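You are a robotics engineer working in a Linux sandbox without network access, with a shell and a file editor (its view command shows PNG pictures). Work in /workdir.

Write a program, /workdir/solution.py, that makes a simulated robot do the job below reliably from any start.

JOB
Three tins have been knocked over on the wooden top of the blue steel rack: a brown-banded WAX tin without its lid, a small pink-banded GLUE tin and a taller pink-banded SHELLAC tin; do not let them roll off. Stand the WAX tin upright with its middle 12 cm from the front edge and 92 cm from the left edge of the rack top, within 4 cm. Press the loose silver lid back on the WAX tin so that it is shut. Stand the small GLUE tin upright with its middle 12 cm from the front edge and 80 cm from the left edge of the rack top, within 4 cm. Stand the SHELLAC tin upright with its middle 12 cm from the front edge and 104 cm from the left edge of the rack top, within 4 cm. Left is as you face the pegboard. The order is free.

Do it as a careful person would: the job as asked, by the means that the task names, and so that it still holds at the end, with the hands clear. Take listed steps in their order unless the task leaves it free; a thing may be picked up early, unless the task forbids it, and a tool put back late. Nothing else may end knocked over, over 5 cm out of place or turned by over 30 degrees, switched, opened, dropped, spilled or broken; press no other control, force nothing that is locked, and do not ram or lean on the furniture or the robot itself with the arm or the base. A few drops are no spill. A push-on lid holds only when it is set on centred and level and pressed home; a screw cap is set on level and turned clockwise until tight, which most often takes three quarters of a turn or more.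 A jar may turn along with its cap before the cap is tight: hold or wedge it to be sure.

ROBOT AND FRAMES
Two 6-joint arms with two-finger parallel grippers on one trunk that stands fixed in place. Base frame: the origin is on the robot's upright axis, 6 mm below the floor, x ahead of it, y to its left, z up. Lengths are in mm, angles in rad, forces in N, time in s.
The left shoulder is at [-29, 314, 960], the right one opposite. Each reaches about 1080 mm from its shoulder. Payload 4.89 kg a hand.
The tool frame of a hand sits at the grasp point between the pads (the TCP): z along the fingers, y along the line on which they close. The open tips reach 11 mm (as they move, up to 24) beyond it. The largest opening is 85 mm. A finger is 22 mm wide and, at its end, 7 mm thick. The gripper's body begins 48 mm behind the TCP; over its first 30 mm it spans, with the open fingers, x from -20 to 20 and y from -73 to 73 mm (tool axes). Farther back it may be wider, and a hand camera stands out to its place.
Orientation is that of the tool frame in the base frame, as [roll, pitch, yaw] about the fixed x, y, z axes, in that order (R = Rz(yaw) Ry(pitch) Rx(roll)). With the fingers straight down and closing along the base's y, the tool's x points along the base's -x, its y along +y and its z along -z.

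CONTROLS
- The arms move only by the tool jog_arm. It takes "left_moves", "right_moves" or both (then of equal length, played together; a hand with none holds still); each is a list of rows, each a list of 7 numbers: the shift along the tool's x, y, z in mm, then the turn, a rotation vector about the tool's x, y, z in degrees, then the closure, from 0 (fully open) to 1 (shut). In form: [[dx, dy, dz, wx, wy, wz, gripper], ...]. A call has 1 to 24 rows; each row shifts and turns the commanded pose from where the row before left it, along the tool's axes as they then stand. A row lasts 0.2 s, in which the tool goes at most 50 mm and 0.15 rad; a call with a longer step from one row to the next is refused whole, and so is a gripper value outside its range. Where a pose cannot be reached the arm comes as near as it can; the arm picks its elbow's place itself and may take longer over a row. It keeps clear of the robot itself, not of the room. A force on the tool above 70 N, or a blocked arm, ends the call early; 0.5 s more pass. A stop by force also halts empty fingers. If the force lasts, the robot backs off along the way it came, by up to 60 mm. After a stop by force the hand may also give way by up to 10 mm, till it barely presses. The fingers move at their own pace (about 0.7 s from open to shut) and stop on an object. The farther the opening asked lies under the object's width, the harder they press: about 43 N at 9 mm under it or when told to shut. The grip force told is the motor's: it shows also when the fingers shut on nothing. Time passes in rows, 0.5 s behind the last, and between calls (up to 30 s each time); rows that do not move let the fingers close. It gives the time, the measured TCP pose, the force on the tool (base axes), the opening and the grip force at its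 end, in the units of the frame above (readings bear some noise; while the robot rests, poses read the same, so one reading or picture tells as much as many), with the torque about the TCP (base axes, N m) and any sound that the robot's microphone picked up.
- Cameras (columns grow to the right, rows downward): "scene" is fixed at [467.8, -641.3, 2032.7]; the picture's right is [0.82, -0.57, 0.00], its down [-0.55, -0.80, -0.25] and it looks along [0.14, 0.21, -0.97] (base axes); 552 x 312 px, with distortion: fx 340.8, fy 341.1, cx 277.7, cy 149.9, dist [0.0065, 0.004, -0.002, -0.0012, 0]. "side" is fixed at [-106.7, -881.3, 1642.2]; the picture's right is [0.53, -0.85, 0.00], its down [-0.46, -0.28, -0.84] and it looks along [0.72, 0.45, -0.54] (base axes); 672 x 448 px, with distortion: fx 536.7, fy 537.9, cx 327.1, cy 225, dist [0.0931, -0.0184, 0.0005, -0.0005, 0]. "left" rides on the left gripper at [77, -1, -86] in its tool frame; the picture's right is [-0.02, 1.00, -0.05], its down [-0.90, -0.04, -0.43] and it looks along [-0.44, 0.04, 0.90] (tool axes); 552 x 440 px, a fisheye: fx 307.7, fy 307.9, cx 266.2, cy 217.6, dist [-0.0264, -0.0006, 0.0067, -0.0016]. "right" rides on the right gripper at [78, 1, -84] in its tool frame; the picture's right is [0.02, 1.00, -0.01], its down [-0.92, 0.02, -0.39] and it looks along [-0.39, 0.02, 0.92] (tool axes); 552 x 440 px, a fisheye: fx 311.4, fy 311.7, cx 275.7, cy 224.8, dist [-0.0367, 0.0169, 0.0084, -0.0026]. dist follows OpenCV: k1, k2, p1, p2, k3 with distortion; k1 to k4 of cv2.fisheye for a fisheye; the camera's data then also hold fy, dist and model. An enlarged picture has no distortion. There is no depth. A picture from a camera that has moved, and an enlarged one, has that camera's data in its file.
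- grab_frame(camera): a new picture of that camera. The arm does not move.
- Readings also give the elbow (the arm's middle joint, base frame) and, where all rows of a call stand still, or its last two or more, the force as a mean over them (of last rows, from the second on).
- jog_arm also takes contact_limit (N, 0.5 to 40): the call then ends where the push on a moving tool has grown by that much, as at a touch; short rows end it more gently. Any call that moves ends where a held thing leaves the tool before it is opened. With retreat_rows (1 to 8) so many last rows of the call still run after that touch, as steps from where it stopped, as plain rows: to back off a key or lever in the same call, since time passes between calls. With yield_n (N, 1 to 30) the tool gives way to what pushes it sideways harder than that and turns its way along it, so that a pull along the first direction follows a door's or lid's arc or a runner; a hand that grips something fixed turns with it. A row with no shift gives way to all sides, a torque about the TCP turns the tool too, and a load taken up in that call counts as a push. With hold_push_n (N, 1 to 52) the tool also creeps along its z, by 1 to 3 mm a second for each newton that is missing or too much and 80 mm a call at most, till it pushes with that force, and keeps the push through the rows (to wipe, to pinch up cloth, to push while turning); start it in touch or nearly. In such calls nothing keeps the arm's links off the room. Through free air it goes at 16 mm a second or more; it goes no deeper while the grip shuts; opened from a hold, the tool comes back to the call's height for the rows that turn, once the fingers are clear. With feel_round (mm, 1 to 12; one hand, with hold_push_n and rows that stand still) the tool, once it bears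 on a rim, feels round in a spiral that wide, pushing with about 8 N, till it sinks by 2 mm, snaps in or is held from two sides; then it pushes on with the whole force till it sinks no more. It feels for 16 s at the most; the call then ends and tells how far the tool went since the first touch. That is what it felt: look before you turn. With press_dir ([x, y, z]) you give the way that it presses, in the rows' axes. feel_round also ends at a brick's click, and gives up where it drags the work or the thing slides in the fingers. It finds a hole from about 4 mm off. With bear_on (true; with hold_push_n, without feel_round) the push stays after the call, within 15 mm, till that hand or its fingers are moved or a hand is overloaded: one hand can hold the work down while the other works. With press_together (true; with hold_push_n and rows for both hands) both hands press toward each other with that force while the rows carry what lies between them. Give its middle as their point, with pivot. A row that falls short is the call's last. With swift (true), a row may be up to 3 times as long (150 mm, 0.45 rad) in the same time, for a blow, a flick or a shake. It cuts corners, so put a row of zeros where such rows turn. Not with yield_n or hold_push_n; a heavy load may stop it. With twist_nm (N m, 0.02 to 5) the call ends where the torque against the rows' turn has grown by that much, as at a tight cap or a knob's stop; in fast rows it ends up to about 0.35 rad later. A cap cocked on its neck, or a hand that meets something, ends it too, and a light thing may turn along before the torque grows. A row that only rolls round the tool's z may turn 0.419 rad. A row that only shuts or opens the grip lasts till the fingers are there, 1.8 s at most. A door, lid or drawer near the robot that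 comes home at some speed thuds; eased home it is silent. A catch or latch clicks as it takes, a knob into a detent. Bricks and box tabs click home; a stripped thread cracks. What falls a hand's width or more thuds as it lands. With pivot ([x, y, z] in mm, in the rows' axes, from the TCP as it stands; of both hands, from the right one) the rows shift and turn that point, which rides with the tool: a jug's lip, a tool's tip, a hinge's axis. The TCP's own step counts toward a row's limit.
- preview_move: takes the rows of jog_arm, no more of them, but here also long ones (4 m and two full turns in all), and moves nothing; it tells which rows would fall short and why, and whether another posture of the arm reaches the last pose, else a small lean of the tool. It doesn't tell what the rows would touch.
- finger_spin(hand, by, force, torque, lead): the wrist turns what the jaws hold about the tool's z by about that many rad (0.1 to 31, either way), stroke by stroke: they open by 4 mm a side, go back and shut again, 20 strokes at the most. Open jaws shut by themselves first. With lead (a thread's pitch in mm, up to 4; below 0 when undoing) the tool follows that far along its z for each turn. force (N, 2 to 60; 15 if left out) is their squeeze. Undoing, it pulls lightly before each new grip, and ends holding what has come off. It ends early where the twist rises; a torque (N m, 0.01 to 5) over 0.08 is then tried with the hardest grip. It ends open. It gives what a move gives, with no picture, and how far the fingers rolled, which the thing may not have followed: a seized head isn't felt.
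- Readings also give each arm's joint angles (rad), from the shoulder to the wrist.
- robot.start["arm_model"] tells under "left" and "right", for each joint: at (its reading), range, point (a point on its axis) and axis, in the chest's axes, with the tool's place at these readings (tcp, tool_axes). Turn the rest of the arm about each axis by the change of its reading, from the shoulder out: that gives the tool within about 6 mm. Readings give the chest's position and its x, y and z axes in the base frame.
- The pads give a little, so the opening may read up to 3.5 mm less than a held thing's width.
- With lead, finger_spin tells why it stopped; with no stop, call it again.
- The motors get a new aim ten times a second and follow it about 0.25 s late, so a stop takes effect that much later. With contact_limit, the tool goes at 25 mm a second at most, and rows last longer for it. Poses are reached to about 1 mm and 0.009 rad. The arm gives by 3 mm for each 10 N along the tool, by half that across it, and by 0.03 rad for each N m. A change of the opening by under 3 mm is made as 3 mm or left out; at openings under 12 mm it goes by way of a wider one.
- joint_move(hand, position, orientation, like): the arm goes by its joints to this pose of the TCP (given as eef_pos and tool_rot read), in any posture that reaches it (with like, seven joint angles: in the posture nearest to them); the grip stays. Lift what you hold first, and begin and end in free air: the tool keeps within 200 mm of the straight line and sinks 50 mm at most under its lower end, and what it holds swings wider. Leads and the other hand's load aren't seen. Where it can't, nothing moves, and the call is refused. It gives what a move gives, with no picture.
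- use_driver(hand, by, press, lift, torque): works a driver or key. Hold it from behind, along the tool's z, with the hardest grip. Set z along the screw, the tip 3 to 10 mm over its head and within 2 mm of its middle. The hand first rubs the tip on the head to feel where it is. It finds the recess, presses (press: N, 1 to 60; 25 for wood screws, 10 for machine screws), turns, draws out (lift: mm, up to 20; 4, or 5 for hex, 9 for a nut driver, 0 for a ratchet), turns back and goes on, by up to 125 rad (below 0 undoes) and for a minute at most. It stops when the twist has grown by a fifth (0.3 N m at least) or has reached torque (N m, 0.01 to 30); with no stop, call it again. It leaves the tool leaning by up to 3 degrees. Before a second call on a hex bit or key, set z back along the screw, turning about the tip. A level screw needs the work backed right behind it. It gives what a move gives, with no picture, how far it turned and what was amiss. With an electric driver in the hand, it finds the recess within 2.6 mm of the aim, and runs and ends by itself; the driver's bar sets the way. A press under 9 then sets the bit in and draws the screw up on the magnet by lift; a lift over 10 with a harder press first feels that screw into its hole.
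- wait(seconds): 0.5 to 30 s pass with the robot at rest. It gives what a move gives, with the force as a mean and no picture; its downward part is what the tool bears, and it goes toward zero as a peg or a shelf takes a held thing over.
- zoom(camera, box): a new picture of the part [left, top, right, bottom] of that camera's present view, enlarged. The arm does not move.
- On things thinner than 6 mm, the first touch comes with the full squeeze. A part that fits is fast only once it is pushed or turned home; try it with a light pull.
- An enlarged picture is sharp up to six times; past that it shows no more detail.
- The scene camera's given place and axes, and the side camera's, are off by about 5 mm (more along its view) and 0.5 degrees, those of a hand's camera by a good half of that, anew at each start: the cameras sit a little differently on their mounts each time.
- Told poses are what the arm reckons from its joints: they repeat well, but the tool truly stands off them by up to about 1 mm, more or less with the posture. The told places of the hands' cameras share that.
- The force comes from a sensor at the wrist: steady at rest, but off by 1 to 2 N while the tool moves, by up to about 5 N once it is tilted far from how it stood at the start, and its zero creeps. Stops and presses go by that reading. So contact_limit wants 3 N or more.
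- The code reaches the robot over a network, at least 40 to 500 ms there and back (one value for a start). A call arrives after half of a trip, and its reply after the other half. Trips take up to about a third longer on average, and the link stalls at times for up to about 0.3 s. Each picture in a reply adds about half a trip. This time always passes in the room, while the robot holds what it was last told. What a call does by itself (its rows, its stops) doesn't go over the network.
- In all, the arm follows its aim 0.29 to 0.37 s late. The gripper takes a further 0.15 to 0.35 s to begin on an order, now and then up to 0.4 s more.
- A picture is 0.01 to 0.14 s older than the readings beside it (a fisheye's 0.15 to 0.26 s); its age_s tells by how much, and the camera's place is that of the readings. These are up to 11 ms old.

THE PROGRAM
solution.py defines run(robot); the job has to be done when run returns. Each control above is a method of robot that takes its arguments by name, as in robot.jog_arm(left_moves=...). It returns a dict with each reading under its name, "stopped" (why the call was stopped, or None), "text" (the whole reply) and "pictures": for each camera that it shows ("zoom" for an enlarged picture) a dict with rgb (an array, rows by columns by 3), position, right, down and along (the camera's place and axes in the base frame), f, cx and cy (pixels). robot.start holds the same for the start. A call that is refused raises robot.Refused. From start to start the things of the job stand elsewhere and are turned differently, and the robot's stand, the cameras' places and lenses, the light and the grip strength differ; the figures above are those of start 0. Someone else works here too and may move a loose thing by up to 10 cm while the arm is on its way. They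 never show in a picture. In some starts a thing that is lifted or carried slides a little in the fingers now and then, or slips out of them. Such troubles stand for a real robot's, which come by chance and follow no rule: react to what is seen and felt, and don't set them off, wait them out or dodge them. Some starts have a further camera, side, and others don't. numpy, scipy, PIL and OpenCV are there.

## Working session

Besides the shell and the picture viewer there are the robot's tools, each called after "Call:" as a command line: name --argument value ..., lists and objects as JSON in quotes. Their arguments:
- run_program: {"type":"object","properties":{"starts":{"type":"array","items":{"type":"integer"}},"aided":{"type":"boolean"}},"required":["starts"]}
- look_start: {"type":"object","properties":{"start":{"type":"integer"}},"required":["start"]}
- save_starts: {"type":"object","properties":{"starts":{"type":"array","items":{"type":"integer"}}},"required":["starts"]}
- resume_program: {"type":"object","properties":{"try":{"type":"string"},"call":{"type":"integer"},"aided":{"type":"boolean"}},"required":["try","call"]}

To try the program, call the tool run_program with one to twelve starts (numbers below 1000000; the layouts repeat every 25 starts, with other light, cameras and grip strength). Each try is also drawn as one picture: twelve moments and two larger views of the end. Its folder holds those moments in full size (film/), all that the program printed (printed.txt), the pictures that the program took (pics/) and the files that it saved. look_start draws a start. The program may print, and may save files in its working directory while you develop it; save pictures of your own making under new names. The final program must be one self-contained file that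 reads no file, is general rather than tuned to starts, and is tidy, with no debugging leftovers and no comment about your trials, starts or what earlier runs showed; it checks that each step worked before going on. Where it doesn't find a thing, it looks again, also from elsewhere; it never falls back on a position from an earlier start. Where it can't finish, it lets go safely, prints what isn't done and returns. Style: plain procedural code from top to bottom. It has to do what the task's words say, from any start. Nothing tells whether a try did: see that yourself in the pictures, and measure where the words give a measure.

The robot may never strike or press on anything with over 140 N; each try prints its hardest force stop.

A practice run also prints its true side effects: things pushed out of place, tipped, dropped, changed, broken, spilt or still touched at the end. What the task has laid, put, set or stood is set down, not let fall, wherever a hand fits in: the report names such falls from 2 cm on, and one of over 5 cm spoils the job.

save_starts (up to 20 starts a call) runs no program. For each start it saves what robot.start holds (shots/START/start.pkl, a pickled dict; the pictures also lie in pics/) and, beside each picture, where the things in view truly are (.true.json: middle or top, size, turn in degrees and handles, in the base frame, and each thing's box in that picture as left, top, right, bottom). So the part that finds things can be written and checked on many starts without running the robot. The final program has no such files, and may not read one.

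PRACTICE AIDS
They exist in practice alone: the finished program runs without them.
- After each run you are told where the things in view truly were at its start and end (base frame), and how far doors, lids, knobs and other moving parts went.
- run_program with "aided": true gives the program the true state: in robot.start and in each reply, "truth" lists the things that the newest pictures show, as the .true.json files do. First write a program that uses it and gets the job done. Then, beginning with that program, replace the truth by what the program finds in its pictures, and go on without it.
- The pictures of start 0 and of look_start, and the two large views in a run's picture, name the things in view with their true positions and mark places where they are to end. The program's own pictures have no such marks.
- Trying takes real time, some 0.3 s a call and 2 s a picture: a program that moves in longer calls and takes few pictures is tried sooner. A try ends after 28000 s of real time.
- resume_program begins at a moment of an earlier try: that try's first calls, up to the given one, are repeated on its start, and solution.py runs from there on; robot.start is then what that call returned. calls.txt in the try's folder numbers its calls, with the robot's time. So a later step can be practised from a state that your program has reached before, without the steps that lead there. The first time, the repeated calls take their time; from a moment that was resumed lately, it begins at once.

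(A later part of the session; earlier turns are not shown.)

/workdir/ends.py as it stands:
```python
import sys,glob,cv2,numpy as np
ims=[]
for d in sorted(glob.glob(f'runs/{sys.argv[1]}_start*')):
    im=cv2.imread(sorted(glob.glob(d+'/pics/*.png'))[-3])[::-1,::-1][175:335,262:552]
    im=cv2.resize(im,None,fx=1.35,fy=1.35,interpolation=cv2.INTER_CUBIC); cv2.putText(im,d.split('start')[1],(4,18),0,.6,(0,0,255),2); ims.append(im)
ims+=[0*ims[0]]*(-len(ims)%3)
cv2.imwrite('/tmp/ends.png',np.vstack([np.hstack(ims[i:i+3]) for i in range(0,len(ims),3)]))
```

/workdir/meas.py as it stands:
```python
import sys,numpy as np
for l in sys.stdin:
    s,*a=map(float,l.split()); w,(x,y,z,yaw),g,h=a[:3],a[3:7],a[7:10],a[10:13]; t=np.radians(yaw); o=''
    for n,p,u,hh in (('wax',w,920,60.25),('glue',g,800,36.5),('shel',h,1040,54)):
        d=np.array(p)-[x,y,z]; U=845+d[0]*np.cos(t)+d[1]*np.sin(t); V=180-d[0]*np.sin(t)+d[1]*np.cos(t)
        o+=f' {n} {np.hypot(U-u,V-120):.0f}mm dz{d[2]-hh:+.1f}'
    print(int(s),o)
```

```bash
cd /workdir && sed -n 1090,1703p solution.py
```

```text
def pad_middle(solid):
    """Where the pads bear on a thing, in the tool frame."""
    return shift((tip_reach(2 * solid["half"][0]) - 15) * Z)


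def is_between_pads(solid, poses, off_axis, past_end):
    """For poses in the tool frame, whether the pads bear no farther off a thing's axis and past its end."""
    x, y, z = (inverse(poses) @ pad_middle(solid))[..., :3, 3].T
    return (np.hypot(x, y) < off_axis) & (np.abs(z) < solid["half"][1] + past_end)


def slid_poses(solid, held):
    """Poses in the tool frame to which a thing can slide and swing between the pads."""
    pads = pad_middle(solid)
    changes = grid(np.arange(-24, 25, 8), [0], np.arange(-56, 49, 8), np.arange(-1.2, 1.3, 0.2))
    poses = pads @ make_pose(turn(Y, changes[:, 3]), np.zeros(3)) @ inverse(pads) @ held @ shift(changes[:, :3])
    return poses[is_between_pads(solid, poses, 22, 15)]


def look_in_hand(job, view, move):
    """Find how the held thing now sits in the fingers; tell whether it showed clearly."""
    hand, held = move["hand"], inverse(move["hold"])
    tool, solid = tool_now(job, hand), job["things"][move["name"]]
    in_front = [dict(other, pose=inverse(tool) @ other["pose"]) for other in others_than(job, move["name"])
                if distance_to(other, view["pose"][:3, 3]) < 110]
    view = dict(view, pose=job["mount"][hand])

    def rating(fit):
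        slide, swing = np.linalg.norm(pose_step(held, fit["pose"]), axis=-1)
        return fit["match"] * fit["seen"] / (fit["seen"] + 12) - 0.001 * slide - 0.05 * swing

    def best_fits(poses, reaches):
        slack = [10, 2, 10, 0, 0.2, 0, 0, 0]
        fits = [fit_edges([view], dict(solid, pose=pose), slack, in_front, reaches) for pose in poses]
        return sorted(fits, key=rating, reverse=True)

    best = best_fits([held], (2, 2, 1.5, 1.5))[0]
    if best["match"] < 0.76:
        rough = best_fits(slid_poses(solid, held), (5,))
        best = max(best, best_fits([fit["pose"] for fit in rough[:30]], (4, 3, 2, 1.5))[0], key=rating)
    if best["match"] > CLEAR_MATCH:
        move["hold"] = inverse(best["pose"])
    solid["pose"] = tool @ inverse(move["hold"])
    return best["match"] > CLEAR_MATCH


# ---------------------------------------------------------------- planning a move

def ways_to_hold_tin(solid):
    """Tool poses, in a tin's own frame, that grip its body across the axis; and what each costs."""
    radius, half = solid["half"]
    tip, own = tip_reach(2 * radius), dict(solid, pose=np.eye(4))
    palm = np.vstack([hand_balls(2 * radius), hand_balls(FULL_OPENING)])
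    palm = palm[palm[:, 2] < -32]
    keep_off = palm[:, 3] + np.interp(palm[:, 2], [-55, -35], [4, 0])
    axis = np.outer(np.arange(-half, half), Z)
    holds, costs = [], []
    for lean, side in itertools.product(np.radians(range(0, 181, 15)), (1, -1)):
        rotation = turn(Y, -lean) @ frame(-Z, side * X)
        for level in np.arange(half - 12, 11 - half, -8):
            for back in (0, 4, 8):
                hold = make_pose(rotation, level * Z) @ shift(-back * Z)
                if (distance_to(own, transform(hold, palm[:, :3])) > keep_off).all():
                    x, _, z = transform(inverse(hold), axis).T
                    touched = axis[(np.abs(x) < 11) & (z < tip) & (z > tip - 37), 2]
                    on_body = touched < solid["lid_from"] - 3
                    if on_body.sum() >= 12:
                        seen_end_on = abs(transform(hold, CAMERA_ABOUT[None])[0, 0]) < radius + 8
                        holds.append(hold)
                        costs.append(3 * max(0, 22 - on_body.sum()) + 12 * (~on_body).sum()
                                     + 0.5 * abs(touched.mean() - 5) + 2.5 * back + 15 * seen_end_on)
                    break
    return np.array(holds), np.array(costs)


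def ways_to_hold_lid(most_lean):
    """Likewise for the lid. The more the camera leans over it, the more it hides what is below."""
    leans = np.radians(range(-45, most_lean + 1, 15))
    rise = np.abs(np.sin(leans))[:, None]
    pad_ends = (PAD_OVER_TOP - LID_HEIGHT / 2 + 11 * rise) * Z - 8 * np.outer(np.sin(leans), X)
    holds = make_pose(turn(Y, leans) @ frame(-Z, -X), pad_ends)
    return backed_off(holds, tip_reach(2 * LID_RADIUS)), np.maximum(-100 * leans, 200 * leans)


def backed_off(poses, distance=STAND_OFF):
    return poses @ shift(-np.multiply.outer(distance, Z))


def access_cost(job, hand, name, poses):
    """What it costs to reach straight in to each pose that grips a thing, and the opening for it."""
    width, solids = 2 * job["things"][name]["half"][0], surroundings(job, name)
    slant = np.abs(poses[:, 2, 1])
    best, openings = np.full(len(poses), np.inf), np.zeros(len(poses))
    for opening, extra in ((FULL_OPENING, 0), (width + 9, 30)):
        gaps, strain = np.full(len(poses), 100.0), np.zeros(len(poses))
        gaps[(best < 40) | (slant > 0.72) | (poses[:, 2, 2] > 0.1)] = -100
        for distance in np.array([0, 1, 0.2, 0.45, 0.7]) * STAND_OFF:
            left = gaps > 0
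            gap, joints = clearance(job, hand, backed_off(poses[left], distance), opening, solids)
            gaps[left] = np.minimum(gaps[left], gap)
            spare = np.minimum(joints - JOINT_LOW, JOINT_HIGH - joints)
            strain[left] = np.maximum(strain[left], np.maximum(0, 0.35 - spare).sum(-1))
        cost = np.where(gaps > 0, 500 / (np.clip(gaps, 0, 25) + 2) + 120 * strain + extra, np.inf)
        openings[cost < best] = opening
        best = np.minimum(best, cost)
    return best + 250 * slant ** 2, openings


def thing_gaps(solid, poses, solids):
    """How far a cylinder in each of the poses is from each of the solids."""
    radius, half = solid["half"]
    angles, levels = grid(np.arange(24) * np.pi / 12, np.linspace(-half, half, int(half / 9) + 2)).T
    points = transform(poses, radius * arm_plane(angles)[0] + np.outer(levels, Z))
    return np.stack([distance_to(other, points).min(-1) - other["margin"] for other in solids], -1)


def route_poses(solid, start, end, stops):
    """Poses of a thing carried to just above its end pose, and the length of that way.

    Each stop between gives x, y, the height of the thing's underside and the share of its turn.
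    """
    spin = pose_step(start, end)[1]
    route = np.array([[*start[:2, 3], underside(solid, start), 0], *stops,
                      [*end[:2, 3], underside(solid, end) + CARRY_HEIGHT, 1]])
    legs = np.diff(route, axis=0) * [1, 1, 1, 70 * np.linalg.norm(spin)]
    clock = np.cumsum([0, *np.linalg.norm(legs, axis=-1) + 1e-3])
    x, y, height, share = (np.interp(np.linspace(0, clock[-1], 40), clock, c) for c in route.T)
    poses = make_pose(start[:3, :3] @ turn(spin, share), np.column_stack([x, y, 0 * x]))
    poses[:, 2, 3] = height - underside(solid, poses)
    return poses, clock[-1]


def first_routes(solid, start, move):
    """Stops to try first: straight, to one side, high, or back along the hand."""
    heights = np.array([underside(solid, pose) for pose in (start, start, move["end"])]) + CARRY_HEIGHT
    retreat = -100 * np.outer([1, 1, 0], (start @ move["hold"])[:2, 2])
    detours = [(np.outer([0, 1, 1], [0, aside]), 0) for aside in (-70, 0, 70)]
    detours += [(0, lift) for lift in (90, 150)] + [(retreat, [0, lift, lift]) for lift in (0, 90, 150)]
    way = (move["end"] - start)[:2, 3]
    return [np.column_stack([start[:2, 3] + np.outer(shares, way) + aside, heights + lift, shares])
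            for aside, lift in detours for shares in ((0, 0.4, 0.8), (0, 0.22, 0.34))]


def carry_path(job, move, start, rounds):
    """A clear way for the held thing, or None, and its cost. It is improved for at least so many rounds.

    Good ways are short and low, lead round other things rather than over them, and keep the thing
    upright and away from the front edge.
    """
    solid, solids = job["things"][move["name"]], surroundings(job, move["name"])

    def judged(stops):
        path, length = route_poses(solid, start, move["end"], stops)
        hand_gaps = path_clearance(job, move["hand"], path @ move["hold"], 2 * solid["half"][0], solids)
        gaps = np.column_stack([thing_gaps(solid, path, solids), hand_gaps])
        lack = np.maximum(0, np.clip(np.minimum(gaps[0], gaps[-1]) - 1.5, -15, 5) - gaps).max()
        below = thing_gaps(solid, shift(np.outer(8 - gaps[:, 0], Z)) @ path, solids[1:])
        risk = ((1 + gaps[:, 0] / 25 + 2 * np.hypot(*path[:, :2, 2].T)) * np.maximum(1, (130 - path[:, 1, 3]) / 40)
                + np.clip(4 - below / 4, 0, 6).sum(-1) + np.clip(3.2 - gaps / 6, 0, 6).sum(-1) ** 2)
        return length * risk.mean() + 100 * lack + 1e4 * (lack > 0), lack == 0, stops, path

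    tries = first_routes(solid, start, move)
    random = np.random.default_rng(0)
    for done in range(rounds + 8):
        cost, is_clear, stops, path = min(map(judged, tries), key=lambda result: result[0])
        if is_clear and done >= rounds:
            return path, cost
        spread = np.array([40, 40, 40, 0.3]) * (1.0, 0.5, 0.2)[done % 3]
        steps = random.normal(0, spread, (20, 3, 4)) * (random.random((20, 3, 4)) < 0.3)
        tries = [stops, *np.clip(stops + steps, [0, -80, 12, 0], [RACK_LENGTH, RACK_DEPTH, 300, 1])]
    return None, np.inf


def spun(poses, count):
    """Each pose at so many turns about its own axis."""
    return (poses[:, None] @ make_pose(turn(Z, np.arange(count) * 2 * np.pi / count), np.zeros(3))).reshape(-1, 4, 4)


def plan_move(job, name, ways, targets, target_costs):
    """The cheapest way for one hand to take a thing to one of the target poses, or None."""
    if len(targets) == 0:
        return None
    solid, (holds, hold_costs) = job["things"][name], ways
    starts, ends = spun(solid["pose"][None], 72 if is_lying(solid) else 36), spun(targets, 18)
    grips = starts @ holds[:, None]
    picks = []
    for hand in HANDS:
        costs, openings = np.reshape(access_cost(job, hand, name, grips.reshape(-1, 4, 4)), (2, len(holds), -1))
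        for failed in job["failed grips"]:
            costs += 150 * (np.abs((grips - failed) / [0.4, 0.4, 0.4, 25]).max((2, 3)) < 1)
        picks += zip(costs + hold_costs[:, None], openings, holds, [hand] * len(holds))
    best, lowest, tried = None, 1e4, 0
    for pick_costs, pick_openings, hold, hand in sorted(picks, key=lambda pick: pick[0].min()):
        if pick_costs.min() + target_costs.min() > lowest + 10 or tried == 12:
            break
        put_costs, put_openings = access_cost(job, hand, name, ends @ hold)
        pick_joints, put_joints = (solve_joints(job, hand, poses @ hold)[0] for poses in (starts, ends))
        total = (pick_costs[:, None] + put_costs + np.repeat(target_costs, 18)
                 + 8 * np.linalg.norm(pick_joints[:, None] - put_joints, axis=-1))
        i, k = np.unravel_index(total.argmin(), total.shape)
        if total[i, k] < lowest - 5:
            move = {"name": name, "hand": hand, "hold": hold, "start": starts[i],
                    "end": ends[k], "openings": (pick_openings[i], put_openings[k])}
            tried += 1
            if carry_path(job, move, starts[i], 0)[1] < np.inf:
                best, lowest = move, total[i, k]
    return best and dict(best, cost=lowest + 0.03 * carry_path(job, best, best["start"], 4)[1])


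def room_at(job, name, poses):
    """How much room a thing would have beside it at each pose on the top."""
    return thing_gaps(job["things"][name], poses, surroundings(job, name)[1:]).min(-1)


def is_placed(job, name):
    solid = job["things"].get(name)
    return (solid is not None and is_upright(solid) and underside(solid, solid["pose"]) < 12
            and np.linalg.norm(solid["pose"][:2, 3] - GOALS[name]) < 30)


def ways_to_hold(job, name):
    return ways_to_hold_lid(45) if name == "lid" else ways_to_hold_tin(job["things"][name])


def plan_to_goal(job, name):
    """Plan to put the lid on its tin, or a tin on its place (a little beside it, if need be)."""
    if name == "lid":
        return plan_move(job, name, ways_to_hold_lid(15), lid_seat(job["things"])[None], np.zeros(1))
    offsets = np.vstack([np.zeros(3), 20 * arm_plane(np.arange(6) * np.pi / 3)[0]])
    targets = shift([*GOALS[name], job["things"][name]["half"][1]] + offsets)
    room = room_at(job, name, targets)
    costs = 3 * np.linalg.norm(offsets, axis=-1) + 6 * np.maximum(0, 18 - room)
    return plan_move(job, name, ways_to_hold(job, name), targets[room > 5], costs[room > 5])


def awkwardness(job, name, poses):
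    """How bad each pose is as a halfway place for a thing, for itself and for the other tins."""
    cost = 0.3 * np.linalg.norm(poses[:, :2, 3] - GOALS.get(name, GOALS["wax"]), axis=-1)
    cost += 100 * (1 - poses[:, 2, 2]) + 80 * np.maximum(poses[:, 1, 2], -0.6)
    cost += 2 * np.maximum(0, poses[:, 1, 3] - 130)
    for other in GOALS:
        if other != name and other in job["things"] and not is_placed(job, other):
            for spot, reach in ((GOALS[other], 85), (job["things"][other]["pose"][:2, 3], 140)):
                cost += 7 * np.maximum(0, reach - np.linalg.norm(poses[:, :2, 3] - spot, axis=-1))
    return cost


def halfway_places(job, name):
    """The best free places for a thing to stand or lie for a while, and what each costs."""
    headings = [] if name == "lid" else np.arange(12) * np.pi / 6
    stances = [(0, 0)] + [(heading, np.pi / 2) for heading in headings]
    spots = grid(np.arange(680, 1260, 30), (75, 125))
    places = resting_poses(job["things"][name], np.array([(*spot, *stance, 0) for stance in stances for spot in spots]))
    costs = np.where(room_at(job, name, places) > 22, awkwardness(job, name, places), np.inf)
    rank = costs.reshape(len(stances), -1).argsort().argsort().ravel()
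    best = (costs < np.inf) & (rank < np.where(places[:, 2, 2] > 0.5, 8, 3))
    return places[best], costs[best]


def nearby_places(job, name):
    """Free places near a held thing for it to stand, or to lie as it points; and what each costs."""
    solid = job["things"][name]
    middle, axis = solid["pose"][:3, 3], solid["pose"][:3, 2]
    steps = np.array([0, 25, -25, 55, -55, 90, -90, 130, -130, 180, -180])
    heading, leans = np.arctan2(axis[1], axis[0]), [0] if name == "lid" else [0, np.pi / 2, np.pi]
    places = resting_poses(solid, grid(middle[0] + steps, middle[1] + steps, [heading], leans, [0]))
    depth, room = places[:, 1, 3], room_at(job, name, places)
    costs = 2 * np.linalg.norm(places[:, :2, 3] - middle[:2], axis=-1) + 300 * (1 - places[:, :3, 2] @ axis)
    costs += 8 * np.maximum(0, 20 - room) + 4 * np.maximum(0, np.abs(depth - 125) - 45)
    costs[(room < 5) | (depth < 45) | (depth > SHELF_FRONT)] = np.inf
    best = costs.argsort()[:40]
    return places[best], costs[best]


def plan_to_ease(job, name):
    """Plan to put a thing where it is easier to take."""
    targets, costs = halfway_places(job, name)
    better = costs < awkwardness(job, name, job["things"][name]["pose"][None]) - 20
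    return plan_move(job, name, ways_to_hold(job, name), targets[better], costs[better] + 100)


def plan_to_make_way(job, name, blocked):
    """Plan to stand a thing aside, if it is where the hand has to be in the blocked move."""
    solid = job["things"][name]
    lanes = [box(blocked[key] @ blocked["hold"], [-60, -80, -360], [90, 80, 60]) for key in ("start", "end")]
    if thing_gaps(solid, solid["pose"][None], lanes).min() > 0:
        return None
    targets = shift(grid(np.arange(680, 1320, 30), (55, 100, 145, 190), [solid["half"][1]]))
    targets = targets[(room_at(job, name, targets) > 18) & (thing_gaps(solid, targets, lanes).min(-1) > 0)]
    costs = awkwardness(job, name, targets)
    best = costs.argsort()[:16]
    move = plan_move(job, name, ways_to_hold(job, name), targets[best], costs[best])
    return move and dict(move, makes_way=True)


def cheapest(moves):
    return min(filter(None, moves), key=lambda move: move["cost"], default=None)


def lid_seat(things):
    wax = things["wax"]
    return shift(wax["pose"][:3, 3] + (wax["half"][1] + LID_HEIGHT / 2) * Z)


# ---------------------------------------------------------------- handling

def is_holding(job, move):
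    """Give the fingers time to close, then tell whether they stand at the thing's width."""
    jog(job, move["hand"], np.zeros((4, 6)))
    return -20 < opening_now(job, move["hand"]) - 2 * job["things"][move["name"]]["half"][0] < 3


def close_in(job, move):
    """Bring the hand up to a thing, looking on the way whether all is still as it was."""
    hand, name = move["hand"], move["name"]
    job["things"][name]["pose"] = move["start"]
    park(job, other_hand(hand))
    path = free_path(job, hand, backed_off(move["start"] @ move["hold"]))
    if path is None:
        job["failed grips"].append(move["start"] @ move["hold"])
        return False
    wary = job["failures"].count(name) < 3
    near = np.argmax(np.linalg.norm((path - path[-1])[:, :3, 3], axis=-1) < 80)
    if not follow(job, hand, path[:near + 1], 30) or wary and not is_unchanged(job, take_view(job, hand)):
        return False
    arrived = follow(job, hand, path[near:], 20)
    set_grip(job, hand, move["openings"][0])
    for distance in STAND_OFF - np.array([0, 20, 35]):
        aim = backed_off(job["things"][name]["pose"] @ move["hold"], distance)
        arrived = arrived and follow(job, hand, [aim], 5, contact_limit=5)
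        view = take_view(job, hand)
        if not arrived or not confirm(job, view, name) or wary and not is_unchanged(job, view):
            follow(job, hand, path[near:][::-1], 20)
            set_grip(job, hand, FULL_OPENING)
            return False
    return True


def pick_up(job, move):
    """Go the last bit gently and grip the thing; tell whether the fingers hold it."""
    hand, aim = move["hand"], job["things"][move["name"]]["pose"] @ move["hold"]
    move["tare"] = load_on(job, hand)
    follow(job, hand, [aim], 4, contact_limit=5)
    if distance_left(job, hand, aim) < 5:
        set_grip(job, hand, 0)
        if is_holding(job, move):
            return True
    job["failed grips"].append(move["start"] @ move["hold"])
    let_go(job, hand, move["openings"][0])
    return False


def let_go(job, hand, opening):
    """Open the fingers and draw the hand back as far as there is room."""
    set_grip(job, hand, opening)
    path = backed_off(tool_now(job, hand), np.linspace(0, STAND_OFF, 16))
    gaps = clearance(job, hand, path, opening, furniture())[0]
    farthest = path[np.minimum.accumulate(gaps) >= min(gaps[0], 0) - 5][-1:]
    for _ in range(3):
        if follow(job, hand, farthest, 12):
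            break
    set_grip(job, hand, FULL_OPENING)


def lower(job, hand, depth):
    """Go down until something bears the hand or its load, twice at the same height."""
    bottom = shift(-depth * Z) @ tool_now(job, hand)
    for _ in range(6):
        height = tool_now(job, hand)[2, 3]
        if follow(job, hand, [bottom], 2, contact_limit=4):
            return False
        if height - tool_now(job, hand)[2, 3] < 2:
            break
    return True


def aim_anew(job, move, targets, target_costs):
    """End a move under way at the best of the target poses; tell whether one suits the present hold."""
    hand, ends = move["hand"], spun(targets, 36)
    costs, openings = access_cost(job, hand, move["name"], ends @ move["hold"])
    way = np.linalg.norm(solve_joints(job, hand, ends @ move["hold"])[0] - joints_now(job, hand), axis=-1)
    costs += np.repeat(target_costs, 36) + 40 * way
    if costs.min() < np.inf:
        move.update(end=ends[costs.argmin()], openings=(move["openings"][0], openings[costs.argmin()]))
    return costs.min() < np.inf


def is_over_end(job, move):
    error = job["things"][move["name"]]["pose"] - move["end"]
    return np.linalg.norm(error[:2, 3]) < 10 and np.linalg.norm(error[:3, 2]) < 0.14


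def carry(job, move):
    """Take the held thing to just above its end pose, feeling and looking on the way whether it slides."""
    hand, solid, bumps = move["hand"], job["things"][move["name"]], 0
    for _ in range(8):
        held = inverse(move["hold"])
        path = carry_path(job, move, tool_now(job, hand) @ held, 15)[0]
        if path is None:
            return False
        for leg, push in zip(np.split(path @ move["hold"], (4, 16, 28)), (10, 4, 4, 4)):
            arrived = follow(job, hand, leg, 5, 0.05, contact_limit=push)
            if not is_holding(job, move):
                return False
            shows = look_in_hand(job, take_view(job, hand), move)
            slid = (np.linalg.norm(pose_step(held, inverse(move["hold"])), axis=-1) > (7, 0.12)).any()
            if slid or not arrived:
                break
        if is_over_end(job, move):
            return True
        bumps += not slid
        was_firm, is_firm = is_between_pads(solid, np.array([held, inverse(move["hold"])]), 16, 0)
        if bumps > 2 or not shows or was_firm and not is_firm:
            return False
        if slid and not aim_anew(job, move, move["end"][None], [0]):
            return False
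    return False


def put_down(job, move):
    """Lower the held thing until it rests and let go of it; tell whether it stays as it was put."""
    hand, solid = move["hand"], job["things"][move["name"]]
    pose = tool_now(job, hand) @ inverse(move["hold"])
    rests = lower(job, hand, underside(solid, pose) + 30)
    pose = tool_now(job, hand) @ inverse(move["hold"])
    axis = pose[:3, 2] * (Z if abs(pose[2, 2]) > 0.7 else X + Y)
    solid["pose"] = make_pose(frame(axis, pose[:3, 0]), pose[:3, 3])
    let_go(job, hand, move["openings"][1])
    return rests and confirm(job, take_view(job, hand), move["name"])


def give_up(job, move):
    """Put the held thing down at the nearest free place; if it is lost, only draw the hand back."""
    for _ in range(2):
        if is_holding(job, move) and aim_anew(job, move, *nearby_places(job, move["name"])):
            if is_over_end(job, move) or carry(job, move):
                break
    if is_holding(job, move):
        put_down(job, move)
    else:
        let_go(job, move["hand"], opening_now(job, move["hand"]))


def centre_lid(job, move):
    """Bring the held lid level and centred just above the tin's rim, going by both in one picture."""
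    hand = move["hand"]
    for _ in range(5):
        view = take_view(job, hand)
        if not look_in_hand(job, view, move) or not confirm(job, view, "wax"):
            return False
        lid = job["things"]["lid"]["pose"]
        aim = make_pose(frame(Z, lid[:3, 0]), lid_seat(job["things"])[:3, 3] + LID_HOVER * Z)
        if np.linalg.norm((aim - lid)[:3, 3] * [1, 1, 0.2]) < 0.8 and lid[2, 2] > np.cos(0.025):
            break
        if not follow(job, hand, [aim @ move["hold"]], 6, 0.04):
            return False
    return is_holding(job, move)


def has_snapped(job):
    return "snap" in job["heard"] or "click" in job["heard"]


def press_down(job, hand, force):
    """Press down in steps, steering against drift, till the lid snaps or bears the force; then ease off."""
    tare = load_on(job, hand)
    start, way, drift = tool_now(job, hand), np.zeros(3), np.zeros(3)
    for _ in range(24):
        step = -drift * (X + Y) - 2.5 * Z
        jog(job, hand, [[*step @ start[:3, :3], 0, 0, 0], *np.zeros((2, 6))])
        way, drift = way + step, (tool_now(job, hand) - start)[:3, 3]
        if has_snapped(job) or tare + job["state"][hand + "_wrist_force"][2] > force or drift[2] < -3.5:
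            break
    jog(job, hand, [[*(drift - way) @ start[:3, :3] / 8, 0, 0, 0]] * 8)


def press_home(job, move):
    """Press the lid onto the tin, if need be harder with shut fingers; tell whether it was heard to snap."""
    hand = move["hand"]
    press_down(job, hand, 16)
    if has_snapped(job):
        return True
    tool = tool_now(job, hand)
    fingertips = tip_reach(0) * Z - np.clip(40 * tool[2, 0], -10, 10) * X
    above = make_pose(tool[:3, :3], lid_seat(job["things"])[:3, 3] + (LID_HEIGHT / 2 + 15) * Z) @ shift(-fingertips)
    set_grip(job, hand, FULL_OPENING)
    if follow(job, hand, [above], 10):
        set_grip(job, hand, 0)
        if lower(job, hand, 25):
            press_down(job, hand, 48)
        follow(job, hand, [above], 6)
    return has_snapped(job)


def put_lid_on(job, move):
    """Set the held lid on the WAX tin and press it home; tell whether that shut the tin."""
    hand = move["hand"]
    job["heard"] = ""
    tin_hangs_on = move["start"][2, 3] > TINS["wax"][1] and load_on(job, hand) - move["tare"] > 3
    if not (tin_hangs_on or centre_lid(job, move)) or not lower(job, hand, LID_HOVER + 13):
        give_up(job, move)
        return False
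    job["shut"] = press_home(job, move) or tin_hangs_on
    let_go(job, hand, FULL_OPENING)
    job["things"]["lid"]["pose"] = lid_seat(job["things"])
    if job["shut"]:
        pose = shift(LID_HEIGHT / 2 * Z) @ job["things"]["wax"]["pose"]
        job["things"]["wax"].update(appearance("wax", True)[0], pose=pose)
        del job["things"]["lid"]
    return job["shut"] and confirm(job, take_view(job, hand), "wax")


def make_move(job, move):
    """Carry out a planned move; tell whether it went as planned."""
    if not close_in(job, move) or not pick_up(job, move):
        return False
    if not carry(job, move):
        give_up(job, move)
        return False
    onto_tin = move["name"] == "lid" and move["end"][2, 3] > LID_HEIGHT
    return put_lid_on(job, move) if onto_tin else put_down(job, move)


# ---------------------------------------------------------------- the job

def left_to_do(job):
    return [name for name in GOALS if not is_placed(job, name)] + ([] if job["shut"] else ["lid"])


def best_step(job, name):
    """The best move for a thing, or None; and a guess at what it takes to finish with the thing."""
    move = direct = plan_to_goal(job, name)
    if not direct or direct["cost"] > 280:
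        move = cheapest([direct, plan_to_ease(job, name)])
    return move, move["cost"] + 200 * (move is not direct) if move else 3000


def movable_now(job):
    """The things that are in view and whose turn may come next."""
    return [name for name in left_to_do(job)
            if name in job["things"] and (name != "lid" or is_placed(job, "wax"))]


def clearing_moves(job, name):
    """Moves that take a tin or the lid out of the way of a thing that can't be moved."""
    others = [other for other in (*TINS, "lid") if other != name and other in job["things"]]
    for group in [[other] for other in others] + [others]:
        rest = {key: solid for key, solid in job["things"].items() if key not in group}
        if name != "lid" or "wax" in rest:
            blocked = best_step(dict(job, things=rest), name)[0]
            yield from (plan_to_make_way(job, other, blocked) for other in group if blocked)


def next_move(job):
    """The move that is easiest, counting what it leaves to do and earlier failures; or None."""
    def outlook(move):
        name = move["name"]
        after = dict(job, things={**job["things"], name: dict(job["things"][name], pose=move["end"])})
        later = sum(best_step(after, other)[1] for other in movable_now(after) if other in TINS)
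        return 1.2 * move["cost"] + later + 150 * job["failures"].count(name) ** 2 + 2000 * (name in job["set aside"])

    moves = []
    for name in movable_now(job):
        move = best_step(job, name)[0]
        if move:
            moves.append(move)
        elif job["undone"] < 4:
            moves += filter(None, clearing_moves(job, name))
    return min(moves, key=outlook) if len(moves) > 1 else cheapest(moves)


def work(job):
    """Survey the top and move things until a fresh survey shows the job done."""
    idle = 0
    while idle < 3 and job["surveys"] < 15:
        idle += 1
        if not survey(job) or idle < 3 and not {*left_to_do(job), "carton"} <= set(job["things"]):
            continue
        if not left_to_do(job):
            return
        for _ in range(12):
            move = next_move(job)
            if not move:
                break
            idle = 0
            job["undone"] += move["name"] not in left_to_do(job)
            job["set aside"] = job["set aside"] + [move["name"]] if "makes_way" in move else []
            if not make_move(job, move):
                job["failures"].append(move["name"])
                break


def run(robot):
    job = {"robot": robot, "state": robot.start, "rack": np.eye(4), "rack match": 0.0, "things": {},
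           "opening": dict.fromkeys(HANDS, FULL_OPENING), "heard": "", "shut": False, "surveys": 0,
           "undone": 0, "set aside": [], "failures": [], "failed grips": []}
    job["mount"] = {hand: find_mount(job, hand, robot.start["pictures"][hand]) for hand in HANDS}
    try:
        if find_rack(job):
            work(job)
            for hand in HANDS:
                park(job, hand)
    except robot.Refused as refusal:
        print("The robot refused a call:", refusal)
        for hand in HANDS:
            if job["opening"][hand] == 0:
                lower(job, hand, tool_now(job, hand)[2, 3])
                let_go(job, hand, FULL_OPENING)
    for name in left_to_do(job):
        if name == "lid":
            print("Not done: the WAX tin is not shut.")
        else:
            print(f"Not done: the {name.upper()} tin does not stand on its place.")
```

Call:
run_program --starts '[600,602,605,607,609,611,613,614,618,619,620,623]'

```text
start 600: the program ran to its end; ended at 360 s after 170 calls; force stops 0; side effects: none; picture: runs/033_start600/film.png
truly, at the start (base frame, mm): wax tin middle [715.0, -246.0, 969.0], turned -90.0 degrees; steel rack top top [730.0, -434.0, 821.0], turned -90.0 degrees; glue tin middle [630.0, -246.0, 945.0], turned -90.0 degrees; shellac tin middle [660.0, -822.0, 855.0], turned -94.0 degrees; glue tin lid middle [630.0, -246.0, 988.0], turned -90.0 degrees; webbing roll middle [854.0, -513.0, 1309.0], turned 123.0 degrees; chalk paint tin lid middle [845.0, -474.0, 1147.0], turned 4.0 degrees; chalk paint tin lid middle [853.0, -616.0, 1147.0], turned -78.0 degrees; chalk paint tin middle [845.0, -474.0, 1085.0], turned 4.0 degrees; chalk paint tin lid middle [842.0, -714.0, 1147.0], turned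 -33.0 degrees; chalk paint tin middle [853.0, -616.0, 1085.0], turned -78.0 degrees; chalk paint tin lid middle [847.0, -347.0, 1147.0], turned -52.0 degrees; oil tin middle [844.0, -320.0, 1328.0], turned -122.0 degrees
truly, at the end (base frame, mm): wax tin middle [669.0, -509.0, 881.0], turned -121.0 degrees; steel rack top top [730.0, -434.0, 821.0], turned -90.0 degrees; glue tin middle [671.0, -390.0, 858.0], turned -109.0 degrees; shellac tin middle [670.0, -630.0, 875.0], turned -109.0 degrees

start 602: the program ran to its end; ended at 426 s after 210 calls; force stops 0; side effects: none; picture: runs/033_start602/film.png
truly, at the start (base frame, mm): wax tin middle [771.0, 309.0, 842.0], turned -118.0 degrees; steel rack top top [832.0, 233.0, 809.0], turned -45.0 degrees; glue tin middle [627.0, 294.0, 846.0], turned -45.0 degrees; shellac tin middle [995.0, -28.0, 863.0], turned -45.0 degrees; chalk paint tin lid middle [619.0, 596.0, 1136.0], turned -68.0 degrees; chalk paint tin lid middle [708.0, 508.0, 1136.0], turned 24.0 degrees; chalk paint tin middle [619.0, 596.0, 1073.0], turned -68.0 degrees; chalk paint tin middle [708.0, 508.0, 1073.0], turned 24.0 degrees; chalk paint tin lid middle [783.0, 438.0, 1136.0], turned -11.0 degrees; oil tin middle [841.0, 403.0, 1317.0], turned -19.0 degrees; chalk paint tin middle [783.0, 438.0, 1073.0], turned -11.0 degrees; oil tin lid middle [841.0, 403.0, 1369.0], turned -19.0 degrees; narrow paint brush middle [502.0, 788.0, 1300.0], turned -45.0 degrees; glue tin lid middle [627.0, 294.0, 889.0], turned -45.0 degrees
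truly, at the end (base frame, mm): wax tin middle [842.0, 137.0, 869.0], turned 55.0 degrees; steel rack top top [832.0, 233.0, 809.0], turned -45.0 degrees; glue tin middle [757.0, 221.0, 846.0], turned -142.0 degrees; shellac tin middle [927.0, 52.0, 863.0], turned 31.0 degrees; chalk paint tin lid middle [619.0, 596.0, 1136.0], turned -68.0 degrees; chalk paint tin lid middle [708.0, 508.0, 1136.0], turned 24.0 degrees; chalk paint tin middle [619.0, 596.0, 1073.0], turned -68.0 degrees

start 605: the program ran to its end; ended at 412 s after 183 calls; force stops 0; side effects: none; picture: runs/033_start605/film.png
truly, at the start (base frame, mm): wax tin middle [708.0, 357.0, 958.0], turned -49.0 degrees; steel rack top top [845.0, 234.0, 806.0], turned -43.0 degrees; glue tin middle [640.0, 294.0, 935.0], turned -66.0 degrees; shellac tin middle [1024.0, -28.0, 860.0], turned -43.0 degrees; chalk paint tin lid middle [632.0, 589.0, 1132.0], turned 47.0 degrees; chalk paint tin lid middle [700.0, 518.0, 1132.0], turned -56.0 degrees; chalk paint tin middle [632.0, 589.0, 1069.0], turned 47.0 degrees; chalk paint tin middle [700.0, 518.0, 1069.0], turned -56.0 degrees; glue tin lid middle [640.0, 294.0, 977.0], turned -66.0 degrees; chalk paint tin lid middle [781.0, 440.0, 1132.0], turned -8.0 degrees; narrow paint brush middle [496.0, 777.0, 1296.0], turned -43.0 degrees; chalk paint tin middle [781.0, 440.0, 1069.0], turned -8.0 degrees; oil tin middle [844.0, 390.0, 1313.0], turned -64.0 degrees; oil tin lid middle [844.0, 390.0, 1366.0], turned -64.0 degrees
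truly, at the end (base frame, mm): wax tin middle [860.0, 136.0, 866.0], turned -48.0 degrees; steel rack top top [845.0, 234.0, 806.0], turned -43.0 degrees; glue tin middle [771.0, 218.0, 842.0], turned -77.0 degrees; shellac tin middle [947.0, 55.0, 860.0], turned -43.0 degrees; chalk paint tin lid middle [632.0, 589.0, 1132.0], turned 47.0 degrees; chalk paint tin lid middle [700.0, 518.0, 1132.0], turned -56.0 degrees; chalk paint tin middle [632.0, 589.0, 1069.0], turned 47.0 degrees

start 607: the program ran to its end; ended at 462 s after 182 calls; force stops 0; side effects: none; picture: runs/033_start607/film.png
truly, at the start (base frame, mm): wax tin middle [719.0, -128.0, 963.0], turned -88.0 degrees; steel rack top top [757.0, -322.0, 817.0], turned -83.0 degrees; glue tin middle [634.0, -141.0, 940.0], turned -144.0 degrees; shellac tin middle [744.0, -833.0, 871.0], turned -83.0 degrees; screws box middle [780.0, 484.0, 1053.0], turned 96.0 degrees; wide paint brush middle [828.0, 483.0, 1304.0], turned -83.0 degrees; medium paint brush middle [838.0, 396.0, 1306.0], turned -83.0 degrees; glue tin lid middle [634.0, -141.0, 982.0], turned -144.0 degrees; narrow paint brush middle [847.0, 317.0, 1307.0], turned -83.0 degrees
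truly, at the end (base frame, mm): wax tin middle [705.0, -404.0, 877.0], turned -119.0 degrees; steel rack top top [757.0, -322.0, 817.0], turned -83.0 degrees; glue tin middle [690.0, -284.0, 853.0], turned -160.0 degrees; shellac tin middle [718.0, -522.0, 871.0], turned -63.0 degrees

start 609: the program ran to its end; ended at 458 s after 178 calls; force stops 0; side effects: none; picture: runs/033_start609/film.png
truly, at the start (base frame, mm): wax tin middle [713.0, 243.0, 966.0], turned -37.0 degrees; steel rack top top [841.0, 57.0, 820.0], turned -52.0 degrees; glue tin middle [667.0, 174.0, 942.0], turned -35.0 degrees; shellac tin middle [1070.0, -350.0, 874.0], turned -52.0 degrees
truly, at the end (base frame, mm): wax tin middle [843.0, -39.0, 880.0], turned -44.0 degrees; steel rack top top [841.0, 57.0, 820.0], turned -52.0 degrees; glue tin middle [766.0, 54.0, 857.0], turned -45.0 degrees; shellac tin middle [915.0, -134.0, 874.0], turned -27.0 degrees; chalk paint tin lid middle [686.0, 451.0, 1146.0], turned 40.0 degrees; narrow paint brush middle [582.0, 649.0, 1311.0], turned -52.0 degrees; chalk paint tin middle [686.0, 451.0, 1084.0], turned 40.0 degrees; medium paint brush middle [533.0, 711.0, 1309.0], turned -52.0 degrees; chalk paint tin lid middle [761.0, 367.0, 1146.0], turned 9.0 degrees

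start 611: the program ran to its end; ended at 394 s after 185 calls; force stops 0; side effects: none; picture: runs/033_start611/film.png
truly, at the start (base frame, mm): wax tin middle [711.0, 266.0, 961.0], turned -50.0 degrees; steel rack top top [844.0, 131.0, 813.0], turned -50.0 degrees; glue tin middle [646.0, 211.0, 938.0], turned -50.0 degrees; shellac tin middle [1028.0, -291.0, 847.0], turned -113.0 degrees; glue tin lid middle [646.0, 211.0, 980.0], turned -50.0 degrees
truly, at the end (base frame, mm): wax tin middle [842.0, 34.0, 873.0], turned -80.0 degrees; steel rack top top [844.0, 131.0, 813.0], turned -50.0 degrees; glue tin middle [766.0, 126.0, 850.0], turned -42.0 degrees; shellac tin middle [922.0, -55.0, 867.0], turned 125.0 degrees; chalk paint tin lid middle [679.0, 507.0, 1139.0], turned 32.0 degrees; chalk paint tin middle [679.0, 507.0, 1077.0], turned 32.0 degrees; chalk paint tin lid middle [745.0, 437.0, 1139.0], turned 31.0 degrees; narrow paint brush middle [566.0, 714.0, 1304.0], turned -50.0 degrees
truly, parts that move: white pail bail turns from 0 (shut) to 236 (open) degrees: -0 at the start, -0 to -0 on the way, -0 at the end

start 613: the program ran to its end; ended at 370 s after 184 calls; force stops 0; side effects: none; picture: runs/033_start613/film.png
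truly, at the start (base frame, mm): wax tin middle [696.0, -377.0, 845.0], turned -2.0 degrees; steel rack top top [712.0, -496.0, 812.0], turned -92.0 degrees; glue tin middle [610.0, -326.0, 841.0], turned -1.0 degrees; shellac tin middle [645.0, -902.0, 845.0], turned -20.0 degrees; webbing roll middle [821.0, -565.0, 1300.0], turned 123.0 degrees; oil tin middle [838.0, -402.0, 1319.0], turned -132.0 degrees; chalk paint tin lid middle [824.0, -422.0, 1138.0], turned -88.0 degrees; oil tin lid middle [838.0, -402.0, 1372.0], turned -132.0 degrees; chalk paint tin lid middle [833.0, -525.0, 1138.0], turned -35.0 degrees; chalk paint tin middle [824.0, -422.0, 1075.0], turned -88.0 degrees; chalk paint tin lid middle [836.0, -326.0, 1138.0], turned -70.0 degrees
truly, at the end (base frame, mm): wax tin middle [648.0, -570.0, 872.0], turned -63.0 degrees; steel rack top top [712.0, -496.0, 812.0], turned -92.0 degrees; glue tin middle [653.0, -450.0, 848.0], turned -17.0 degrees; shellac tin middle [643.0, -690.0, 865.0], turned -66.0 degrees

start 614: the program ran to its end; ended at 376 s after 172 calls; force stops 0; side effects: none; picture: runs/033_start614/film.png
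truly, at the start (base frame, mm): wax tin middle [677.0, -295.0, 854.0], turned 0.0 degrees; steel rack top top [720.0, -409.0, 820.0], turned -90.0 degrees; glue tin middle [604.0, -279.0, 851.0], turned -9.0 degrees; shellac tin middle [649.0, -856.0, 874.0], turned -90.0 degrees
truly, at the end (base frame, mm): wax tin middle [659.0, -491.0, 881.0], turned -24.0 degrees; steel rack top top [720.0, -409.0, 820.0], turned -90.0 degrees; glue tin middle [659.0, -367.0, 857.0], turned -19.0 degrees; shellac tin middle [658.0, -607.0, 874.0], turned -5.0 degrees

start 618: the program ran to its end; ended at 367 s after 170 calls; force stops 0; side effects: none; picture: runs/033_start618/film.png
truly, at the start (base frame, mm): wax tin middle [707.0, 274.0, 957.0], turned -47.0 degrees; steel rack top top [847.0, 146.0, 813.0], turned -47.0 degrees; glue tin middle [599.0, 193.0, 843.0], turned -43.0 degrees; shellac tin middle [1067.0, -117.0, 867.0], turned -47.0 degrees; chalk paint tin lid middle [658.0, 526.0, 1139.0], turned 4.0 degrees; chalk paint tin lid middle [721.0, 444.0, 1139.0], turned -65.0 degrees; chalk paint tin middle [658.0, 526.0, 1076.0], turned 4.0 degrees; chalk paint tin middle [721.0, 444.0, 1076.0], turned -65.0 degrees; chalk paint tin lid middle [804.0, 353.0, 1139.0], turned 28.0 degrees
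truly, at the end (base frame, mm): wax tin middle [856.0, 49.0, 873.0], turned -71.0 degrees; steel rack top top [847.0, 146.0, 813.0], turned -47.0 degrees; glue tin middle [774.0, 138.0, 849.0], turned 129.0 degrees; shellac tin middle [938.0, -39.0, 867.0], turned -16.0 degrees; chalk paint tin lid middle [658.0, 526.0, 1139.0], turned 4.0 degrees; chalk paint tin lid middle [721.0, 444.0, 1139.0], turned -65.0 degrees; chalk paint tin middle [658.0, 526.0, 1076.0], turned 4.0 degrees; narrow paint brush middle [540.0, 715.0, 1303.0], turned -47.0 degrees; chalk paint tin middle [721.0, 444.0, 1076.0], turned -65.0 degrees

start 619: the program ran to its end; ended at 399 s after 186 calls; force stops 0; side effects: none; picture: runs/033_start619/film.png
truly, at the start (base frame, mm): wax tin middle [726.0, -397.0, 854.0], turned 175.0 degrees; steel rack top top [703.0, -516.0, 820.0], turned -94.0 degrees; glue tin middle [557.0, -341.0, 851.0], turned -7.0 degrees; shellac tin middle [595.0, -1004.0, 874.0], turned -94.0 degrees
truly, at the end (base frame, mm): wax tin middle [636.0, -589.0, 881.0], turned -142.0 degrees; steel rack top top [703.0, -516.0, 820.0], turned -94.0 degrees; glue tin middle [645.0, -469.0, 857.0], turned 62.0 degrees; shellac tin middle [629.0, -709.0, 874.0], turned -19.0 degrees
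truly, parts that move: white pail bail turns from 0 (shut) to 236 (open) degrees: -0 at the start, -0 to -0 on the way, -0 at the end

start 620: the program ran to its end; ended at 390 s after 186 calls; force stops 0; side effects: none; picture: runs/033_start620/film.png
truly, at the start (base frame, mm): wax tin middle [614.0, 398.0, 966.0], turned -39.0 degrees; steel rack top top [790.0, 294.0, 816.0], turned -39.0 degrees; glue tin middle [557.0, 338.0, 943.0], turned -128.0 degrees; shellac tin middle [1034.0, 51.0, 869.0], turned -39.0 degrees; chalk paint tin lid middle [550.0, 632.0, 1142.0], turned 18.0 degrees; chalk paint tin lid middle [645.0, 564.0, 1142.0], turned -36.0 degrees; chalk paint tin middle [550.0, 632.0, 1079.0], turned 18.0 degrees; chalk paint tin middle [645.0, 564.0, 1079.0], turned -36.0 degrees; chalk paint tin lid middle [724.0, 508.0, 1142.0], turned -60.0 degrees; chalk paint tin middle [724.0, 508.0, 1079.0], turned -60.0 degrees; oil tin middle [779.0, 450.0, 1323.0], turned -60.0 degrees; oil tin lid middle [779.0, 450.0, 1376.0], turned -60.0 degrees; glue tin lid middle [557.0, 338.0, 985.0], turned -128.0 degrees; chalk paint tin lid middle [807.0, 437.0, 1142.0], turned -14.0 degrees; chalk paint tin middle [807.0, 437.0, 1079.0], turned -14.0 degrees; wicks box middle [521.0, 415.0, 861.0], turned -39.0 degrees
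truly, at the end (base frame, mm): wax tin middle [812.0, 199.0, 876.0], turned -62.0 degrees; steel rack top top [790.0, 294.0, 816.0], turned -39.0 degrees; glue tin middle [720.0, 275.0, 852.0], turned -121.0 degrees; shellac tin middle [906.0, 124.0, 869.0], turned -13.0 degrees; chalk paint tin lid middle [550.0, 632.0, 1142.0], turned 18.0 degrees; chalk paint tin lid middle [645.0, 564.0, 1142.0], turned -36.0 degrees; chalk paint tin middle [550.0, 632.0, 1079.0], turned 18.0 degrees; chalk paint tin middle [645.0, 564.0, 1079.0], turned -36.0 degrees; chalk paint tin lid middle [724.0, 508.0, 1142.0], turned -60.0 degrees; oil tin middle [779.0, 450.0, 1323.0], turned -60.0 degrees
truly, parts that move: white pail bail turns from 0 (shut) to 236 (open) degrees: -0 at the start, -0 to -0 on the way, -0 at the end

start 623: the program ran to its end; ended at 487 s after 189 calls; force stops 0; side effects: none; picture: runs/033_start623/film.png
truly, at the start (base frame, mm): wax tin middle [695.0, 284.0, 965.0], turned -39.0 degrees; steel rack top top [859.0, 105.0, 812.0], turned -49.0 degrees; glue tin middle [654.0, 221.0, 942.0], turned -149.0 degrees; shellac tin middle [1103.0, -278.0, 866.0], turned -49.0 degrees; glue tin lid middle [654.0, 221.0, 984.0], turned -149.0 degrees
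truly, at the end (base frame, mm): wax tin middle [865.0, 5.0, 872.0], turned -56.0 degrees; steel rack top top [859.0, 105.0, 812.0], turned -49.0 degrees; glue tin middle [784.0, 96.0, 849.0], turned -158.0 degrees; shellac tin middle [943.0, -84.0, 866.0], turned -52.0 degrees; chalk paint tin lid middle [682.0, 495.0, 1139.0], turned 24.0 degrees; narrow paint brush middle [567.0, 681.0, 1303.0], turned -49.0 degrees; chalk paint tin lid middle [742.0, 406.0, 1139.0], turned 24.0 degrees; chalk paint tin middle [682.0, 495.0, 1076.0], turned 24.0 degrees; medium paint brush middle [514.0, 740.0, 1301.0], turned -49.0 degrees
```

```bash
cd /workdir && export OMP_NUM_THREADS=1 OPENBLAS_NUM_THREADS=1 && cp solution.py /tmp/solution_033.py && python meas.py <<E
600 669 -509 881 730 -434 821 -90 671 -390 858 670 -630 875
602 842 137 869 832 233 809 -45 757 221 846 927 52 863
605 860 136 866 845 234 806 -43 771 218 842 947 55 860
607 705 -404 877 757 -322 817 -83 690 -284 853 718 -522 871
609 843 -39 880 841 57 820 -52 766 54 857 915 -134 874
611 842 34 873 844 131 813 -50 766 126 850 922 -55 867
613 648 -570 872 712 -496 812 -92 653 -450 848 643 -690 865
614 659 -491 881 720 -409 820 -90 659 -367 857 658 -607 874
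618 856 49 873 847 146 813 -47 774 138 849 938 -39 867
619 636 -589 881 703 -516 820 -94 645 -469 857 629 -709 874
620 812 199 876 790 294 816 -39 720 275 852 906 124 869
623 865 5 872 859 105 812 -49 784 96 849 943 -84 866
E
for d in runs/033_start*; do echo "$d: $(cat $d/printed.txt | tr '\n' ' ' | cut -c1-200) | snaps: $(grep -ci 'snap\|click' $d/calls.txt) thuds: $(grep -ci 'thud' $d/calls.txt)"; done; head -20 runs/033_start600/calls.txt; python ends.py 033
```

```text
600  wax 1mm dz-0.2 glue 1mm dz+0.5 shel 1mm dz+0.0
602  wax 1mm dz-0.2 glue 2mm dz+0.5 shel 1mm dz+0.0
605  wax 3mm dz-0.2 glue 3mm dz-0.5 shel 2mm dz+0.0
607  wax 2mm dz-0.2 glue 2mm dz-0.5 shel 3mm dz+0.0
609  wax 3mm dz-0.2 glue 2mm dz+0.5 shel 1mm dz+0.0
611  wax 4mm dz-0.2 glue 3mm dz+0.5 shel 2mm dz+0.0
613  wax 2mm dz-0.2 glue 1mm dz-0.5 shel 3mm dz-1.0
614  wax 7mm dz+0.8 glue 3mm dz+0.5 shel 4mm dz+0.0
618  wax 2mm dz-0.2 glue 2mm dz-0.5 shel 2mm dz+0.0
619  wax 3mm dz+0.8 glue 2mm dz+0.5 shel 3mm dz+0.0
620  wax 2mm dz-0.2 glue 3mm dz-0.5 shel 2mm dz-1.0
623  wax 5mm dz-0.2 glue 4mm dz+0.5 shel 3mm dz+0.0
runs/033_start600:  | snaps: 0 thuds: 0
runs/033_start602:  | snaps: 0 thuds: 0
runs/033_start605:  | snaps: 0 thuds: 0
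runs/033_start607:  | snaps: 0 thuds: 0
runs/033_start609:  | snaps: 0 thuds: 0
runs/033_start611:  | snaps: 0 thuds: 0
runs/033_start613:  | snaps: 0 thuds: 0
runs/033_start614:  | snaps: 0 thuds: 0
runs/033_start618:  | snaps: 0 thuds: 0
runs/033_start619:  | snaps: 0 thuds: 0
runs/033_start620:  | snaps: 0 thuds: 0
runs/033_start623:  | snaps: 0 thuds: 0
1 2.9 s jog_arm
2 6.1 s jog_arm
3 8.3 s jog_arm
4 8.4 s grab_frame
5 11.5 s jog_arm
6 11.7 s grab_frame
7 15.3 s jog_arm
8 17.9 s jog_arm
9 18.1 s grab_frame
10 20.2 s jog_arm
11 20.3 s grab_frame
12 22.8 s jog_arm
13 23.1 s grab_frame
14 25.6 s jog_arm
15 25.7 s grab_frame
16 58.7 s jog_arm
17 58.9 s grab_frame
18 60.9 s jog_arm
19 62.3 s jog_arm
20 63.4 s jog_arm
```

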